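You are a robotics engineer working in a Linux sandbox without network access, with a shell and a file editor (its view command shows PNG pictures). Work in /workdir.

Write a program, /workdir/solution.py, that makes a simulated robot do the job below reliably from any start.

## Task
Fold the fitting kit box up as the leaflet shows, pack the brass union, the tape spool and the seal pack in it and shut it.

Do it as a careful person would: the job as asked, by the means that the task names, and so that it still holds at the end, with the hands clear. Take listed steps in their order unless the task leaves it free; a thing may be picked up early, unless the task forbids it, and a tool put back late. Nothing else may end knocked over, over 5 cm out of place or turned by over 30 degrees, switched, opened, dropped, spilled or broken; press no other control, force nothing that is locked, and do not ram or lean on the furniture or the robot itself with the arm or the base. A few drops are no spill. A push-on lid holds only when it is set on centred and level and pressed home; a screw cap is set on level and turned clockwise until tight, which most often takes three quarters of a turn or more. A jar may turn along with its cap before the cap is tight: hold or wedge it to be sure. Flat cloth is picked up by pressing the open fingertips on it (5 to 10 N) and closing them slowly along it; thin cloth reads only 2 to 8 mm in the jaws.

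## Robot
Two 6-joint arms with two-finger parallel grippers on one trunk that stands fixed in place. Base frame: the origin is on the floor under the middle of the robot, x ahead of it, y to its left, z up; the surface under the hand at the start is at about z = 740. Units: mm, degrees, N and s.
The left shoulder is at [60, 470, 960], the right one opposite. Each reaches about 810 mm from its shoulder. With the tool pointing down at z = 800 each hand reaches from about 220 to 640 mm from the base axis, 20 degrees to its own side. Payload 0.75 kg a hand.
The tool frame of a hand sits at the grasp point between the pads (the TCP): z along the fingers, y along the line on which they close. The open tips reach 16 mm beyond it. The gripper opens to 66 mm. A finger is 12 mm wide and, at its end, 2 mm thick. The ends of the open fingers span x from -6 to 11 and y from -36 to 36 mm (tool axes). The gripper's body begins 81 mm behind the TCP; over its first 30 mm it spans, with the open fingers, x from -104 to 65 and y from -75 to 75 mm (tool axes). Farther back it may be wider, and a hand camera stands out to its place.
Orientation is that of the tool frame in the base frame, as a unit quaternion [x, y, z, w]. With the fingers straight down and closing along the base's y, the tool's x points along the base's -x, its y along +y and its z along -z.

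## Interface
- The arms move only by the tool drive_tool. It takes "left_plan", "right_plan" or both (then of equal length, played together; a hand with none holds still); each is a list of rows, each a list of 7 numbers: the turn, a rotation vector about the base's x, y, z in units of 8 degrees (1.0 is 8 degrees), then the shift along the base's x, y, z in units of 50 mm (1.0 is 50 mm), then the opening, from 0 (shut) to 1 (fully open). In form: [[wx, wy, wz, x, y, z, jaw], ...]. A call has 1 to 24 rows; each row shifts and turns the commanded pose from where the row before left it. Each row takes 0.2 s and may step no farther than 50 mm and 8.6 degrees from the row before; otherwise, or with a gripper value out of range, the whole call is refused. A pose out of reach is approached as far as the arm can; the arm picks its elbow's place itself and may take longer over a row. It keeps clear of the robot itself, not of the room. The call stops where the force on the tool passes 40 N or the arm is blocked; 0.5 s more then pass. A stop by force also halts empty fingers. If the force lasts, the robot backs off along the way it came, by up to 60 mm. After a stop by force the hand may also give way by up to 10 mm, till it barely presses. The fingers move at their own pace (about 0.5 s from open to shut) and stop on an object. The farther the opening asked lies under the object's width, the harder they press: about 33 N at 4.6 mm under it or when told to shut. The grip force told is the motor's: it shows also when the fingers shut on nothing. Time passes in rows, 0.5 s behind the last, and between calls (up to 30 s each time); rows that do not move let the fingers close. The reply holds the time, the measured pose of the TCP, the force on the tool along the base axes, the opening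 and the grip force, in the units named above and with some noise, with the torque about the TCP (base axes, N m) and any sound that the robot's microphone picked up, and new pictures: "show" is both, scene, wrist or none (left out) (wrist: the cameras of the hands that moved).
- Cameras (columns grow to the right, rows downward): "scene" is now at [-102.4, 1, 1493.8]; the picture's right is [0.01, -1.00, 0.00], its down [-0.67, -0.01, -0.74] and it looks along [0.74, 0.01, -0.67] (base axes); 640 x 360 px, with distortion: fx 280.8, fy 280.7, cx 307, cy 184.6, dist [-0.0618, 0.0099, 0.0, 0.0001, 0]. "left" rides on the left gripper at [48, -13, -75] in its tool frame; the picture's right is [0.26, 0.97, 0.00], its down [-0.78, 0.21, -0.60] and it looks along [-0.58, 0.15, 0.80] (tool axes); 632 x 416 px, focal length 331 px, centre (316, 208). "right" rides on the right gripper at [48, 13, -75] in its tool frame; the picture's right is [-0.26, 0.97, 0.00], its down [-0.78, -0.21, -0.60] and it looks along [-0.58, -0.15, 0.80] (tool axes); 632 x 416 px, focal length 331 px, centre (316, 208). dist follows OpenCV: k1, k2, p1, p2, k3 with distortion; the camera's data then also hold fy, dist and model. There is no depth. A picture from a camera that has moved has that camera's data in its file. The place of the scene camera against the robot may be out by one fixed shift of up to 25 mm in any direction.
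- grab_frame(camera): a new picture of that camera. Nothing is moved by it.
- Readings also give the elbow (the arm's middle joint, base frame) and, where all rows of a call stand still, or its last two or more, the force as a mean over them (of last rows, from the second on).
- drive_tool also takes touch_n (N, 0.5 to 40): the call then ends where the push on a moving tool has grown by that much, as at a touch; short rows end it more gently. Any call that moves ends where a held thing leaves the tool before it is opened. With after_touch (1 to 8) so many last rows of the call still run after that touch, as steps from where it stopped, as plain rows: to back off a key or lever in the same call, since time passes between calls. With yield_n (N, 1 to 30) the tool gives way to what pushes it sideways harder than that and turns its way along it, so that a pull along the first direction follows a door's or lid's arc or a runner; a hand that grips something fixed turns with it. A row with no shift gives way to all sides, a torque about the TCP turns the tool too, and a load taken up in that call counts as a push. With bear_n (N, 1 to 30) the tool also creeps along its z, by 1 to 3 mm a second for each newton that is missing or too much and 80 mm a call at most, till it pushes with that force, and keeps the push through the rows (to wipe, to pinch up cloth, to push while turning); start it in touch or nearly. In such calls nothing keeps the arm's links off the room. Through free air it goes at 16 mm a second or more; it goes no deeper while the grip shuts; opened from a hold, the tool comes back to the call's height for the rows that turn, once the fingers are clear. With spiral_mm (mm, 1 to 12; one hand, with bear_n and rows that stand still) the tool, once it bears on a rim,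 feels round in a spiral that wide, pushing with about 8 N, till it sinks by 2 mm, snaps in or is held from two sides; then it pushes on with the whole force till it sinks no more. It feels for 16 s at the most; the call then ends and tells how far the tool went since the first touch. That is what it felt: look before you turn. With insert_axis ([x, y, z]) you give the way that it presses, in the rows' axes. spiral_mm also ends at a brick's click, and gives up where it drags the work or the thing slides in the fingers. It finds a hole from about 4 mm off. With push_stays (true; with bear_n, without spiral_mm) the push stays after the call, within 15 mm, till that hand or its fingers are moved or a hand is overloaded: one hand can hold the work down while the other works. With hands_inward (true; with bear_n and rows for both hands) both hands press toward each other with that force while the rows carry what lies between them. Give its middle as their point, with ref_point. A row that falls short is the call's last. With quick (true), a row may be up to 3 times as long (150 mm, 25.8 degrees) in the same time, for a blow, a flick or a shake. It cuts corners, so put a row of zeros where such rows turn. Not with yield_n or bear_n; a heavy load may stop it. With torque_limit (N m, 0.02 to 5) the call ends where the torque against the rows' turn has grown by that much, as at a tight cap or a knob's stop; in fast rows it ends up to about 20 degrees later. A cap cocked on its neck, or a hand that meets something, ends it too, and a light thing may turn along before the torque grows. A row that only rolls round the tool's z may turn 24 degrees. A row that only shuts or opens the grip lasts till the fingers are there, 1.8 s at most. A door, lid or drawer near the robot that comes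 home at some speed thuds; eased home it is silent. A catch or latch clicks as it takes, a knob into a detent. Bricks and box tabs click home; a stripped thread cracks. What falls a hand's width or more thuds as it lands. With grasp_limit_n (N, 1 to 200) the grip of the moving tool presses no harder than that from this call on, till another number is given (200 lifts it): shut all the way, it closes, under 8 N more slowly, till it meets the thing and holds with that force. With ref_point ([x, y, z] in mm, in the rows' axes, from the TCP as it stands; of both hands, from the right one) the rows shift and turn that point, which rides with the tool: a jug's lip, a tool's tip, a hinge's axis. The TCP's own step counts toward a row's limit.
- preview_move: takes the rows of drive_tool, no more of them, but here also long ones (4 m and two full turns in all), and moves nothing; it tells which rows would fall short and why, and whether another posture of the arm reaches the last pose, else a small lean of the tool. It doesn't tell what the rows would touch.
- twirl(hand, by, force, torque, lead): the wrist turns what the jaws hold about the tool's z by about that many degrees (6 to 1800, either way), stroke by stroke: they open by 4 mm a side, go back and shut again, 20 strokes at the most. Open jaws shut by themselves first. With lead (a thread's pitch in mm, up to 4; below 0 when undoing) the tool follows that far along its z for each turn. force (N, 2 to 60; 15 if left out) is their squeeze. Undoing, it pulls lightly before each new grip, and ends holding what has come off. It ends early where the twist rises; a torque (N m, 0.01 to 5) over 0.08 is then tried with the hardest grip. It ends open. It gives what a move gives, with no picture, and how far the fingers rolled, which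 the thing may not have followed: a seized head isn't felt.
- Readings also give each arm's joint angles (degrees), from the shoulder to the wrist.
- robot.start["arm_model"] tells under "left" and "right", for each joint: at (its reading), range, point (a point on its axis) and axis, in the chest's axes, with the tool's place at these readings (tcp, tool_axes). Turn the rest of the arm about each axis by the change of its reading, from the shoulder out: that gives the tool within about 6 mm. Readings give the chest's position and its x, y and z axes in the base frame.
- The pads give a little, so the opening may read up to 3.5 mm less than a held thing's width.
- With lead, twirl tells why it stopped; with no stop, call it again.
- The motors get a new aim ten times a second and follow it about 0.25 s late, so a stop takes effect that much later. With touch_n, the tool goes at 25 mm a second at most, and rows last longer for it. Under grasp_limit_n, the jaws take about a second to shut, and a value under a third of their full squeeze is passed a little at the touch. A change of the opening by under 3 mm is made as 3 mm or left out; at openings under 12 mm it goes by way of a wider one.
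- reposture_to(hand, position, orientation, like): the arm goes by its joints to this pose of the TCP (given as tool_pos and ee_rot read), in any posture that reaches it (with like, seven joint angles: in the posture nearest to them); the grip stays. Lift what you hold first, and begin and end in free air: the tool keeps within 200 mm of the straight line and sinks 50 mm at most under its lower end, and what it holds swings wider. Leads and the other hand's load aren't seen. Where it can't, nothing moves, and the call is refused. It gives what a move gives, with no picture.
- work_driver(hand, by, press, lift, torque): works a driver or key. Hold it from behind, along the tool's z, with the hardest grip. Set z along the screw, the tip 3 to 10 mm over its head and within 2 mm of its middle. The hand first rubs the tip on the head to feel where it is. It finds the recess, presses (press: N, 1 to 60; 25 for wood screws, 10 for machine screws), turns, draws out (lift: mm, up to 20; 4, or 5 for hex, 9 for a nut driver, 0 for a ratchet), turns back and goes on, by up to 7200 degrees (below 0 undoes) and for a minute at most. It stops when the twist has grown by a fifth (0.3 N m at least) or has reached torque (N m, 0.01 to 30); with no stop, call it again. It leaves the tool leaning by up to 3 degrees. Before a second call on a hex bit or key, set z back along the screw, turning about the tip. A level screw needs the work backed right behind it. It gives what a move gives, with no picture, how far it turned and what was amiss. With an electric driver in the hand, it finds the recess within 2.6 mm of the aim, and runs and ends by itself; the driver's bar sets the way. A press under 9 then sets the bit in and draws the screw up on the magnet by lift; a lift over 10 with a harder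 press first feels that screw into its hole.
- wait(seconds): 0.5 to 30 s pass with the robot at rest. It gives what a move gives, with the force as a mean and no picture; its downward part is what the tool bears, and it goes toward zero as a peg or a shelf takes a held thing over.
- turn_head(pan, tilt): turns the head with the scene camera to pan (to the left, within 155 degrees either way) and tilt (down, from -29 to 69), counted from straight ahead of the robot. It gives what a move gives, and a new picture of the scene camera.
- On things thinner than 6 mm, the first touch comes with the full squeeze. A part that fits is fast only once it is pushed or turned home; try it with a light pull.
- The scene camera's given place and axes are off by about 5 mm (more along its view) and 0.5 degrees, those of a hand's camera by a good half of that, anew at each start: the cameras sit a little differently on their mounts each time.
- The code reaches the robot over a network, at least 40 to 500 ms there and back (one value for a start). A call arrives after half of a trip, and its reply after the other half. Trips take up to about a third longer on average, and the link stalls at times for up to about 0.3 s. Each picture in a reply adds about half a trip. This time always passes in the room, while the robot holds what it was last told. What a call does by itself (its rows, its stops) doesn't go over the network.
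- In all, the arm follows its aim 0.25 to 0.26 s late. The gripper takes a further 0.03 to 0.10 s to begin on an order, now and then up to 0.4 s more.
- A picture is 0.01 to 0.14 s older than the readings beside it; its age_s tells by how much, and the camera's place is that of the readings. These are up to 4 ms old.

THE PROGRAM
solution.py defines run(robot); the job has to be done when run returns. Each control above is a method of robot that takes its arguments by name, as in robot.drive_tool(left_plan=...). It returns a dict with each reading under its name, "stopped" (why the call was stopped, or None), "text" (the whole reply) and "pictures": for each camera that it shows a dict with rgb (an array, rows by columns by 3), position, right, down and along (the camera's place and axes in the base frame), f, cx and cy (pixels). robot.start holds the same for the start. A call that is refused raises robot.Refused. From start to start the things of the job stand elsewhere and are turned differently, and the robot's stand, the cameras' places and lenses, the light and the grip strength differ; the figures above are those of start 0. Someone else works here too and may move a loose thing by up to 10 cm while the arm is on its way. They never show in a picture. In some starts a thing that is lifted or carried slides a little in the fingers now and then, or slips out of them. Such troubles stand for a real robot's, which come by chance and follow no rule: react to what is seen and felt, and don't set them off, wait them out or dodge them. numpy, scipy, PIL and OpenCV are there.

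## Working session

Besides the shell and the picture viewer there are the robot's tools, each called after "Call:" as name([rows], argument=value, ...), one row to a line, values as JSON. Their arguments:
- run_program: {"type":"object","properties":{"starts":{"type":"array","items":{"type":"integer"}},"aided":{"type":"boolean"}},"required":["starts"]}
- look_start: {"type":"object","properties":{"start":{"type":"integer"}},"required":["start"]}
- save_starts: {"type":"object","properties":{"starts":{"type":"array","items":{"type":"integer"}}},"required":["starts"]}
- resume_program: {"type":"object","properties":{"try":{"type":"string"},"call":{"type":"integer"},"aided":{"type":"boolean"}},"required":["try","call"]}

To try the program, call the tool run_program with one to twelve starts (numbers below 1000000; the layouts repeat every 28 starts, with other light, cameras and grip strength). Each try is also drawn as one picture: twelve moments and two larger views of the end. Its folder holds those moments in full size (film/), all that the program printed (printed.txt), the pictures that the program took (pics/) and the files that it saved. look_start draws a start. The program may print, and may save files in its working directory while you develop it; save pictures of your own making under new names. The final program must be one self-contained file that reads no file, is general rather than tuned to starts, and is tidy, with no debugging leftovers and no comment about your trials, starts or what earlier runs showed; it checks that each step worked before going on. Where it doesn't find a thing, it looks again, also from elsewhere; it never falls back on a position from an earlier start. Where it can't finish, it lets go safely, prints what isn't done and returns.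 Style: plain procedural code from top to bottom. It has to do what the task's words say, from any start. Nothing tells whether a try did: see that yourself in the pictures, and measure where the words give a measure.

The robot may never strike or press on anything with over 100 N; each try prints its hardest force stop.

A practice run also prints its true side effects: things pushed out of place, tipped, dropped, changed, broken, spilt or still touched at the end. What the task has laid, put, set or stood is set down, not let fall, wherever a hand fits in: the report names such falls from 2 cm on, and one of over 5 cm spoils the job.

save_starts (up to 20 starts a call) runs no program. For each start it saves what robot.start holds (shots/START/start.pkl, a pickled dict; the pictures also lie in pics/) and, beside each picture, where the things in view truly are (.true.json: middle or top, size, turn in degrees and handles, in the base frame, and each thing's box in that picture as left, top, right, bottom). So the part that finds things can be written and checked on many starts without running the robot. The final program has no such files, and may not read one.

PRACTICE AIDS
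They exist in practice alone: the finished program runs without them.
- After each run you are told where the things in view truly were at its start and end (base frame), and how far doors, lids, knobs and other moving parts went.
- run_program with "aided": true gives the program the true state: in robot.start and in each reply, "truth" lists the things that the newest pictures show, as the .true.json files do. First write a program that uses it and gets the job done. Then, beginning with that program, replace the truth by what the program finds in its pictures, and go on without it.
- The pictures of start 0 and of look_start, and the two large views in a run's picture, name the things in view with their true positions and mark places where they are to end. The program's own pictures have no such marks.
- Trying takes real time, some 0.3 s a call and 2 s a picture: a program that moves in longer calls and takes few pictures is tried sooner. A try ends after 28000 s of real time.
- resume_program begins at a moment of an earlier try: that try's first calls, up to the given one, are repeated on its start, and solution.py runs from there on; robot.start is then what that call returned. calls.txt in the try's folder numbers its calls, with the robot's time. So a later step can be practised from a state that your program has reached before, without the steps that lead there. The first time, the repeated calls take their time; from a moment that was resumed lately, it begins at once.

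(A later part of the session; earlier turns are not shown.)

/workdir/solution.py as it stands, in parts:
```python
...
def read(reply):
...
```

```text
truly, at the start (base frame, mm): fitting kit box middle [487.0, 70.0, 741.0], turned 150.0 degrees; brass union middle [534.0, 308.0, 752.0], turned 15.0 degrees; fitting kit box inside top [486.0, 68.0, 743.0], turned 150.0 degrees; tape spool middle [367.0, 380.0, 749.0], turned 166.0 degrees; seal pack middle [542.0, -339.0, 751.0], turned 37.0 degrees; fitting kit box lid middle [382.0, -111.0, 741.0], turned to 0.0 degrees (shut 90.0, open 0.0); fitting kit box right front ear middle [448.0, 216.0, 741.0], turned to -0.0 degrees (shut 90.0, open 0.0); fitting kit box right lid wing middle [296.0, -65.0, 741.0], turned to 0.0 degrees (shut 90.0, open 0.0); fitting kit box lid flap middle [333.0, -195.0, 741.0], turned to 0.0 degrees (shut 90.0, open 0.0); fitting kit box right side middle [394.0, 123.0, 741.0], turned to -0.0 degrees (shut 90.0, open 0.0); fitting kit box back wall middle [433.0, -23.0, 741.0], turned to -0.0 degrees (shut 90.0, open 0.0); fitting kit box left lid wing middle [463.0, -163.0, 741.0], turned to 0.0 degrees (shut 90.0, open 0.0); fitting kit box right back ear middle [341.0, 31.0, 741.0], turned to 0.0 degrees (shut 90.0, open 0.0); fitting kit box front wall middle [541.0, 162.0, 741.0], turned to -0.0 degrees (shut 90.0, open 0.0); fitting kit box wall top middle [555.0, 187.0, 741.0], turned to -0.0 degrees (shut 90.0, open 0.0); fitting kit box inner wall middle [570.0, 212.0, 741.0], turned to -0.0 degrees (shut 90.0, open 0.0)
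truly, at the end (base frame, mm): fitting kit box middle [390.0, 16.0, 741.0], turned -177.0 degrees; brass union middle [358.0, 46.0, 755.0], turned -53.0 degrees; fitting kit box inside top [390.0, 15.0, 743.0], turned -177.0 degrees; tape spool middle [419.0, 47.0, 752.0], turned 88.0 degrees; seal pack middle [361.0, -24.0, 754.0], turned 93.0 degrees; fitting kit box wall top middle [387.0, 95.0, 793.0], turned to 88.6 degrees (shut 90.0, open 0.0); fitting kit box front wall middle [386.0, 98.0, 767.0], turned to 89.4 degrees (shut 90.0, open 0.0); fitting kit box inner wall middle [387.0, 91.0, 767.0], turned to 90.6 degrees (shut 90.0, open 0.0); fitting kit box back wall middle [394.0, -66.0, 767.0], turned to 87.7 degrees (shut 90.0, open 0.0); fitting kit box lid middle [391.0, 9.0, 789.0], turned to 94.8 degrees (shut 90.0, open 0.0); fitting kit box right side middle [309.0, 13.0, 767.0], turned to 90.6 degrees (shut 90.0, open 0.0); fitting kit box left side middle [472.0, 20.0, 767.0], turned to 89.7 degrees (shut 90.0, open 0.0)
truly, parts that move: fitting kit box lid turns from 90 (shut) to 0 (open) degrees: 0 at the start, -2.6 to 94.8 on the way, 94.8 at the end; fitting kit box right front ear turns from 90 (shut) to 0 (open) degrees: -0 at the start, -55.9 to 153.8 on the way, 89.7 at the end; fitting kit box right lid wing turns from 90 (shut) to 0 (open) degrees: 0 at the start, 0 to 158.7 on the way, 93.8 at the end; fitting kit box lid flap turns from 90 (shut) to 0 (open) degrees: 0 at the start, -14.4 to 131.8 on the way, 85 at the end; fitting kit box right side turns from 90 (shut) to 0 (open) degrees: -0 at the start, -0 to 154 on the way, 90.6 at the end; fitting kit box back wall turns from 90 (shut) to 0 (open) degrees: -0 at the start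, -2.7 to 90.5 on the way, 87.7 at the end; fitting kit box left lid wing turns from 90 (shut) to 0 (open) degrees: 0 at the start, 0 to 148 on the way, 88 at the end; fitting kit box right back ear turns from 90 (shut) to 0 (open) degrees: 0 at the start, -55.9 to 153.4 on the way, 89.5 at the end
The box is folded, packed and shut.

start 3058: the program ran to its end; ended at 779 s after 326 calls; force stops 0; side effects: none; picture: runs/077_start3058/film.png
truly, at the start (base frame, mm): fitting kit box middle [352.0, 32.0, 741.0], turned -25.0 degrees; brass union middle [537.0, 477.0, 752.0], turned -135.0 degrees; fitting kit box inside top [352.0, 33.0, 743.0], turned -25.0 degrees; tape spool middle [256.0, 415.0, 749.0], turned 82.0 degrees; seal pack middle [468.0, -232.0, 751.0], turned 146.0 degrees; fitting kit box front wall middle [306.0, -65.0, 741.0], turned to -0.0 degrees (shut 90.0, open 0.0); fitting kit box right side middle [449.0, -14.0, 741.0], turned to -0.0 degrees (shut 90.0, open 0.0); fitting kit box wall top middle [294.0, -91.0, 741.0], turned to -0.0 degrees (shut 90.0, open 0.0); fitting kit box right front ear middle [403.0, -111.0, 741.0], turned to -0.0 degrees (shut 90.0, open 0.0); fitting kit box inner wall middle [282.0, -117.0, 741.0], turned to 0.0 degrees (shut 90.0, open 0.0); fitting kit box left side middle [255.0, 77.0, 741.0], turned to -0.0 degrees (shut 90.0, open 0.0); fitting kit box back wall middle [397.0, 129.0, 741.0], turned to -0.0 degrees (shut 90.0, open 0.0); fitting kit box left front ear middle [209.0, -20.0, 741.0], turned to -0.0 degrees (shut 90.0, open 0.0); fitting kit box right back ear middle [494.0, 83.0, 741.0], turned to 0.0 degrees (shut 90.0, open 0.0); fitting kit box left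 back ear middle [300.0, 174.0, 741.0], turned to 0.0 degrees (shut 90.0, open 0.0); fitting kit box lid flap middle [482.0, 310.0, 741.0], turned to 0.0 degrees (shut 90.0, open 0.0)
truly, at the end (base frame, mm): tape spool middle [421.0, 26.0, 752.0], turned 7.0 degrees; fitting kit box wall top middle [386.0, -90.0, 793.0], turned to 89.2 degrees (shut 90.0, open 0.0); fitting kit box front wall middle [386.0, -94.0, 767.0], turned to 89.4 degrees (shut 90.0, open 0.0); fitting kit box inner wall middle [386.0, -86.0, 767.0], turned to 90.0 degrees (shut 90.0, open 0.0); fitting kit box back wall middle [392.0, 71.0, 767.0], turned to 87.7 degrees (shut 90.0, open 0.0); fitting kit box lid middle [389.0, -5.0, 789.0], turned to 94.8 degrees (shut 90.0, open 0.0); fitting kit box left side middle [308.0, -9.0, 767.0], turned to 89.7 degrees (shut 90.0, open 0.0); fitting kit box left lid wing middle [313.0, -4.0, 769.0], turned to 91.6 degrees (shut 90.0, open 0.0); fitting kit box right side middle [471.0, -15.0, 767.0], turned to 89.7 degrees (shut 90.0, open 0.0); box leaflet middle [761.0, 196.0, 873.0], turned -70.0 degrees
truly, parts that move: fitting kit box front wall turns from 90 (shut) to 0 (open) degrees: -0 at the start, -0.1 to 90.5 on the way, 89.4 at the end; fitting kit box right side turns from 90 (shut) to 0 (open) degrees: -0 at the start, -0 to 148.2 on the way, 89.7 at the end; fitting kit box wall top turns from 90 (shut) to 0 (open) degrees: -0 at the start, -0 to 97 on the way, 89.2 at the end; fitting kit box right front ear turns from 90 (shut) to 0 (open) degrees: -0 at the start, -33.4 to 153.3 on the way, 89.6 at the end; fitting kit box inner wall turns from 90 (shut) to 0 (open) degrees: 0 at the start, 0 to 108.3 on the way, 90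 at the end; fitting kit box left side turns from 90 (shut) to 0 (open) degrees: -0 at the start, -0 to 150.6 on the way, 89.7 at the end; fitting kit box back wall turns from 90 (shut) to 0 (open) degrees: -0 at the start, -2.7 to 90.5 on the way, 87.7 at the end; fitting kit box left front ear turns from 90 (shut) to 0 (open) degrees: -0 at the start, -43.4 to 153.7 on the way, 89.6 at the end
The box is folded, packed and shut.

start 3063: the program ran to its end; ended at 876 s after 398 calls; force stops 0; side effects: none; picture: runs/077_start3063/film.png
truly, at the start (base frame, mm): fitting kit box middle [400.0, -36.0, 741.0], turned -26.0 degrees; brass union middle [524.0, 330.0, 752.0], turned 76.0 degrees; fitting kit box inside top [401.0, -34.0, 743.0], turned -26.0 degrees; tape spool middle [330.0, 307.0, 749.0], turned -154.0 degrees; seal pack middle [425.0, -298.0, 751.0], turned 44.0 degrees; fitting kit box left lid wing middle [405.0, 198.0, 741.0], turned to 0.0 degrees (shut 90.0, open 0.0); fitting kit box left back ear middle [350.0, 107.0, 741.0], turned to 0.0 degrees (shut 90.0, open 0.0); fitting kit box lid middle [490.0, 153.0, 741.0], turned to 0.0 degrees (shut 90.0, open 0.0); fitting kit box back wall middle [446.0, 61.0, 741.0], turned to -0.0 degrees (shut 90.0, open 0.0); fitting kit box lid flap middle [533.0, 241.0, 741.0], turned to 0.0 degrees (shut 90.0, open 0.0); fitting kit box left side middle [303.0, 10.0, 741.0], turned to -0.0 degrees (shut 90.0, open 0.0); fitting kit box left front ear middle [257.0, -87.0, 741.0], turned to -0.0 degrees (shut 90.0, open 0.0); fitting kit box right lid wing middle [579.0, 114.0, 741.0], turned to 0.0 degrees (shut 90.0, open 0.0); fitting kit box front wall middle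 [354.0, -133.0, 741.0], turned to -0.0 degrees (shut 90.0, open 0.0); fitting kit box wall top middle [341.0, -159.0, 741.0], turned to -0.0 degrees (shut 90.0, open 0.0); fitting kit box inner wall middle [329.0, -184.0, 741.0], turned to 0.0 degrees (shut 90.0, open 0.0)
truly, at the end (base frame, mm): fitting kit box middle [385.0, -11.0, 741.0], turned -2.0 degrees; tape spool middle [415.0, 26.0, 752.0], turned 120.0 degrees; fitting kit box wall top middle [382.0, -89.0, 793.0], turned to 88.6 degrees (shut 90.0, open 0.0); fitting kit box front wall middle [382.0, -93.0, 767.0], turned to 89.4 degrees (shut 90.0, open 0.0); fitting kit box inner wall middle [382.0, -86.0, 768.0], turned to 90.6 degrees (shut 90.0, open 0.0); fitting kit box back wall middle [387.0, 72.0, 767.0], turned to 87.7 degrees (shut 90.0, open 0.0); fitting kit box lid middle [385.0, -4.0, 789.0], turned to 94.6 degrees (shut 90.0, open 0.0); fitting kit box left side middle [303.0, -8.0, 767.0], turned to 89.7 degrees (shut 90.0, open 0.0); fitting kit box right side middle [466.0, -13.0, 767.0], turned to 89.7 degrees (shut 90.0, open 0.0)
truly, parts that move: fitting kit box left lid wing turns from 90 (shut) to 0 (open) degrees: 0 at the start, 0 to 160.4 on the way, 94.8 at the end; fitting kit box left back ear turns from 90 (shut) to 0 (open) degrees: 0 at the start, -51.6 to 153.6 on the way, 89.5 at the end; fitting kit box lid turns from 90 (shut) to 0 (open) degrees: 0 at the start, -1.4 to 94.6 on the way, 94.6 at the end; fitting kit box back wall turns from 90 (shut) to 0 (open) degrees: -0 at the start, -2.7 to 90.5 on the way, 87.7 at the end; fitting kit box lid flap turns from 90 (shut) to 0 (open) degrees: 0 at the start, -9 to 128.4 on the way, 85.2 at the end;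 fitting kit box left side turns from 90 (shut) to 0 (open) degrees: -0 at the start, -0 to 152.8 on the way, 89.7 at the end; fitting kit box left front ear turns from 90 (shut) to 0 (open) degrees: -0 at the start, -51.7 to 153.8 on the way, 89.6 at the end; fitting kit box right lid wing turns from 90 (shut) to 0 (open) degrees: 0 at the start, 0 to 153 on the way, 90.1 at the end
The box is folded, packed and shut.
```

```bash
cd /workdir; cat > tmp/chk.py <<'E'
import glob,sys,os
from PIL import Image,ImageDraw
runs=sorted(glob.glob('runs/077_*')); W=Image.new('RGB',(6*260,4*220))
for k,r in enumerate(runs):
    P=sorted(glob.glob(r+'/pics/*.png')); S=[p for p in P if 'scene' in p]
    seq=''.join(os.path.basename(p).split('_')[1][0] for p in P); print(r[5:],seq)
    for j,p in enumerate((S[-3],S[-1])):
        im=Image.open(p).convert('RGB').crop((235,140,391,272)).resize((260,220),Image.BICUBIC)
        ImageDraw.Draw(im).text((4,4),r[-4:]+' '+os.path.basename(p)[:3],fill=(255,255,0)); W.paste(im,((k%3*2+j)*260,k//3*220))
W.save('tmp/a.png')
E
python3 tmp/chk.py; cat runs/077_*/calls.txt | awk '{$1="";$2="";print}' | sort | uniq -c
```

```text
077_start3020 lrssslllrrrrssssllllsssrrrrsssssssllssssssllssslsslssrssrssllslsssslsssrssrsrsssrsrsssllllsssssssllllsssssssrrrrssssssssssslss
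077_start3021 lrsssllllrrrrsssllllsssllllsssrrrrssssssssllsssssssllssslsslssrssrssllslsssslsssrssrsrssrsrsssllllsssssssllllsssssssrrssssrrrrssssssssssslss
077_start3022 lrssslllrrrrsssssrrrrsssssssssllsssssssllssslsslssrssrssllsssslsssrssrsrssrsrsssllllsssssssllllsssssssrrrrssssssssssslss
077_start3023 lrssslllrrrrsssllllssssrrrrssssssssllsssssssllssslsslssrssrsssssllsssslssrssrsrssrsrsssllllsssssssllllsssssssrrrrssssssssssslss
077_start3024 lrssslllrrrrsssssrrrrssssssssllsssssssllssslsslssrssrssllsssslsssrssrsrsssrsrsssllllsssssssllllsssssssrrrrssssssssssslss
077_start3025 lrsssllllrrrrsssssrrrrssssssssllssssssllssslsslssrssrssllslsssslsssrssrsrssrsrsssllllsssssssllllsssssssrrrrssssssssssslss
077_start3026 lrssslllrrrrsssllllsssssrrrrssssssssllsssssssllssslsslssrssrssllslsssslsssrssrsrssrsrsssllllsssssssllllsssssssrrrrssssssssssslss
077_start3027 lrssslllrrrrsssssrrrrssssssssllssssssllssslsslssrssrssllsssslsssrssrsrsssrsrsssllllsssssssllllsssssssrrrrssssssssssslss
077_start3028 lrsssllllrrrrssssllllsssrrrrsssssssllssssssllssslsslssrssrssllsssslsssrssrsrsssrsrsssllllsssssssllllsssssssrrrrssssssssssslss
077_start3029 lrsssllllrrrrssssllllsssrrrrssssssssssllsssssssllssslsslssrssrssllsssslssssrssrsrssrsrsssllllsssssssllllsssssssrrrrssssssssssslss
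077_start3058 lrsssssrrrrlllsssssrrrrssssssssrrsssrrsssrssrsslsslssrrssssrssslsslslsslslsssllllsssssssllllsssssssrrrrsssssssssssrss
077_start3063 lrsssssrrrrllllsssllllsssllsssllllsssrrrrssssssssssrrssssssrrsssrssrsslsslssrrssssrssslsslslsslslssslllssssllllsssssssllllsssssssrrrrsssssssssssrss
   2561   s drive_tool
   1469   s grab_frame
     14   s turn_head
    168   s wait
```

View /workdir/tmp/a.png

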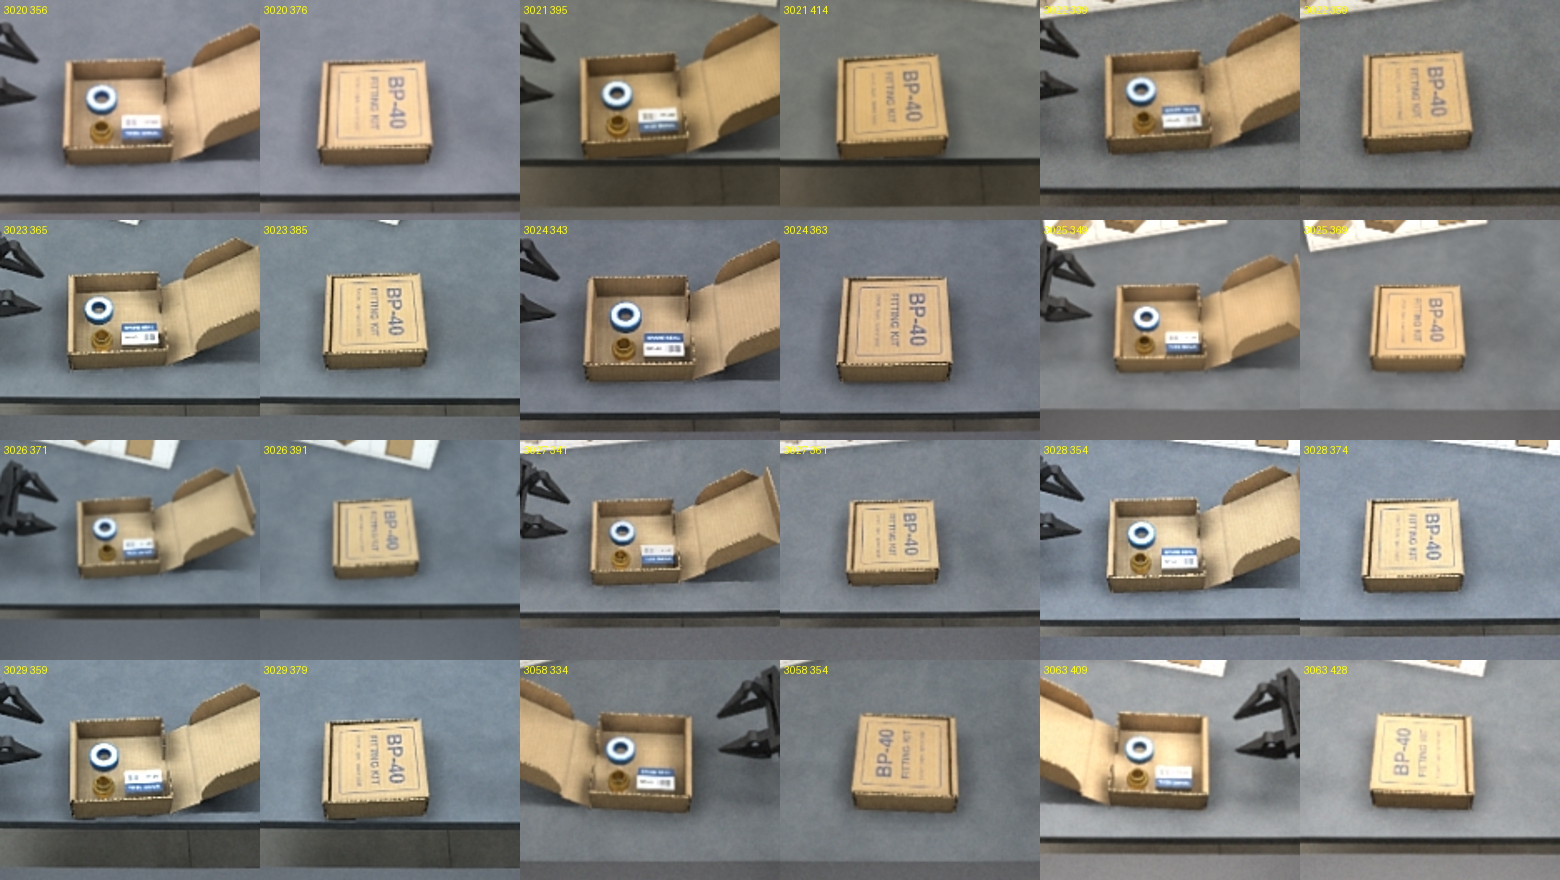

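```bash
cd /workdir; cat > tmp/chk2.py <<'E'
import glob,sys,os
from PIL import Image,ImageDraw
def pics(r): return sorted(glob.glob(f'runs/077_start{r}/pics/*.png'))
def seq(P): return ''.join(os.path.basename(p).split('_')[1][0] for p in P)
L=[]
P=pics(3021); i=seq(P).rindex('rrssssrrrr'); L+=[P[k] for k in (i-1,i,i+1,i+5,i+6)]
P=pics(3063); s=seq(P); i=s.index('llllsssllsssllll'); L+=[P[k] for k in (i-1,i,i+1,i+3,i+6,i+7,i+8,i+11,i+12,i+15)]
i=s.rindex('lllssssllll'); L+=[P[k] for k in (i-1,i,i+1,i+2,i+7)]
W=Image.new('RGB',(5*320,4*210))
for k,p in enumerate(L):
    im=Image.open(p).convert('RGB')
    if 'scene' in p: im=im.crop((90,80,530,340))
    im=im.resize((320,210)); ImageDraw.Draw(im).text((4,4),p[14:18]+' '+os.path.basename(p),fill=(255,255,0)); W.paste(im,(k%5*320,k//5*210))
W.save('tmp/a.png')
E
python3 tmp/chk2.py
```

```text
(no output)
```

View /workdir/tmp/a.png

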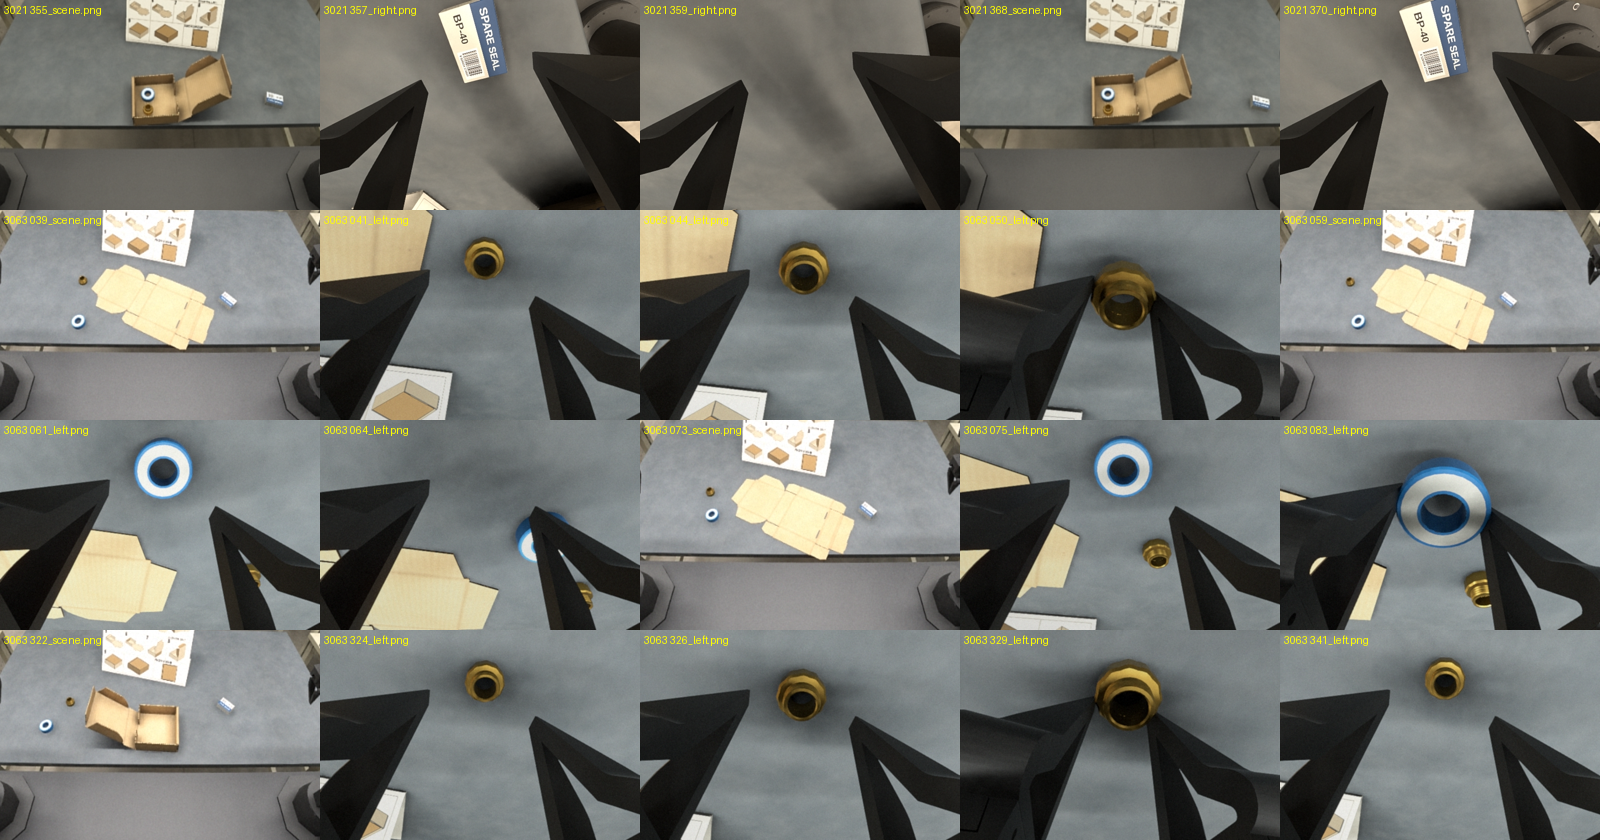

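```bash
cd /workdir; md5sum solution.py runs/077_start3063/solution.py; wc -l solution.py; grep -nE "open\(|pickle|truth|DBG|print\(|import " solution.py; python3 - <<'E'
import ast,re,collections
s=open('solution.py').read(); t=ast.parse(s)
used=collections.Counter(n.id for n in ast.walk(t) if isinstance(n,ast.Name) and isinstance(n.ctx,ast.Load))
top=[n.name for n in t.body if isinstance(n,ast.FunctionDef)]+[x.id for n in t.body if isinstance(n,ast.Assign) for g in n.targets for x in ast.walk(g) if isinstance(x,ast.Name)]
print('unused:',[n for n in top if not used[n] and n!='run'])
print([l.strip() for l in s.split('\n') if re.search(r'#.*\b(trial|tries|earlier|run \d|start \d|debug)',l)])
E
```

```text
f4547af8061aaab03477dae8333f0f69  solution.py
f4547af8061aaab03477dae8333f0f69  runs/077_start3063/solution.py
1702 solution.py
8:import contextlib
9:import itertools
10:import re
12:import cv2
13:import numpy as np
14:from scipy.ndimage import map_coordinates
15:from scipy.spatial.transform import Rotation
1698:        print('The box is folded, packed and shut.')
1700:        print(f'Stopped, because {error}.  Not done: {"; ".join(what for what, _ in stages)}.')
unused: []
[]
```

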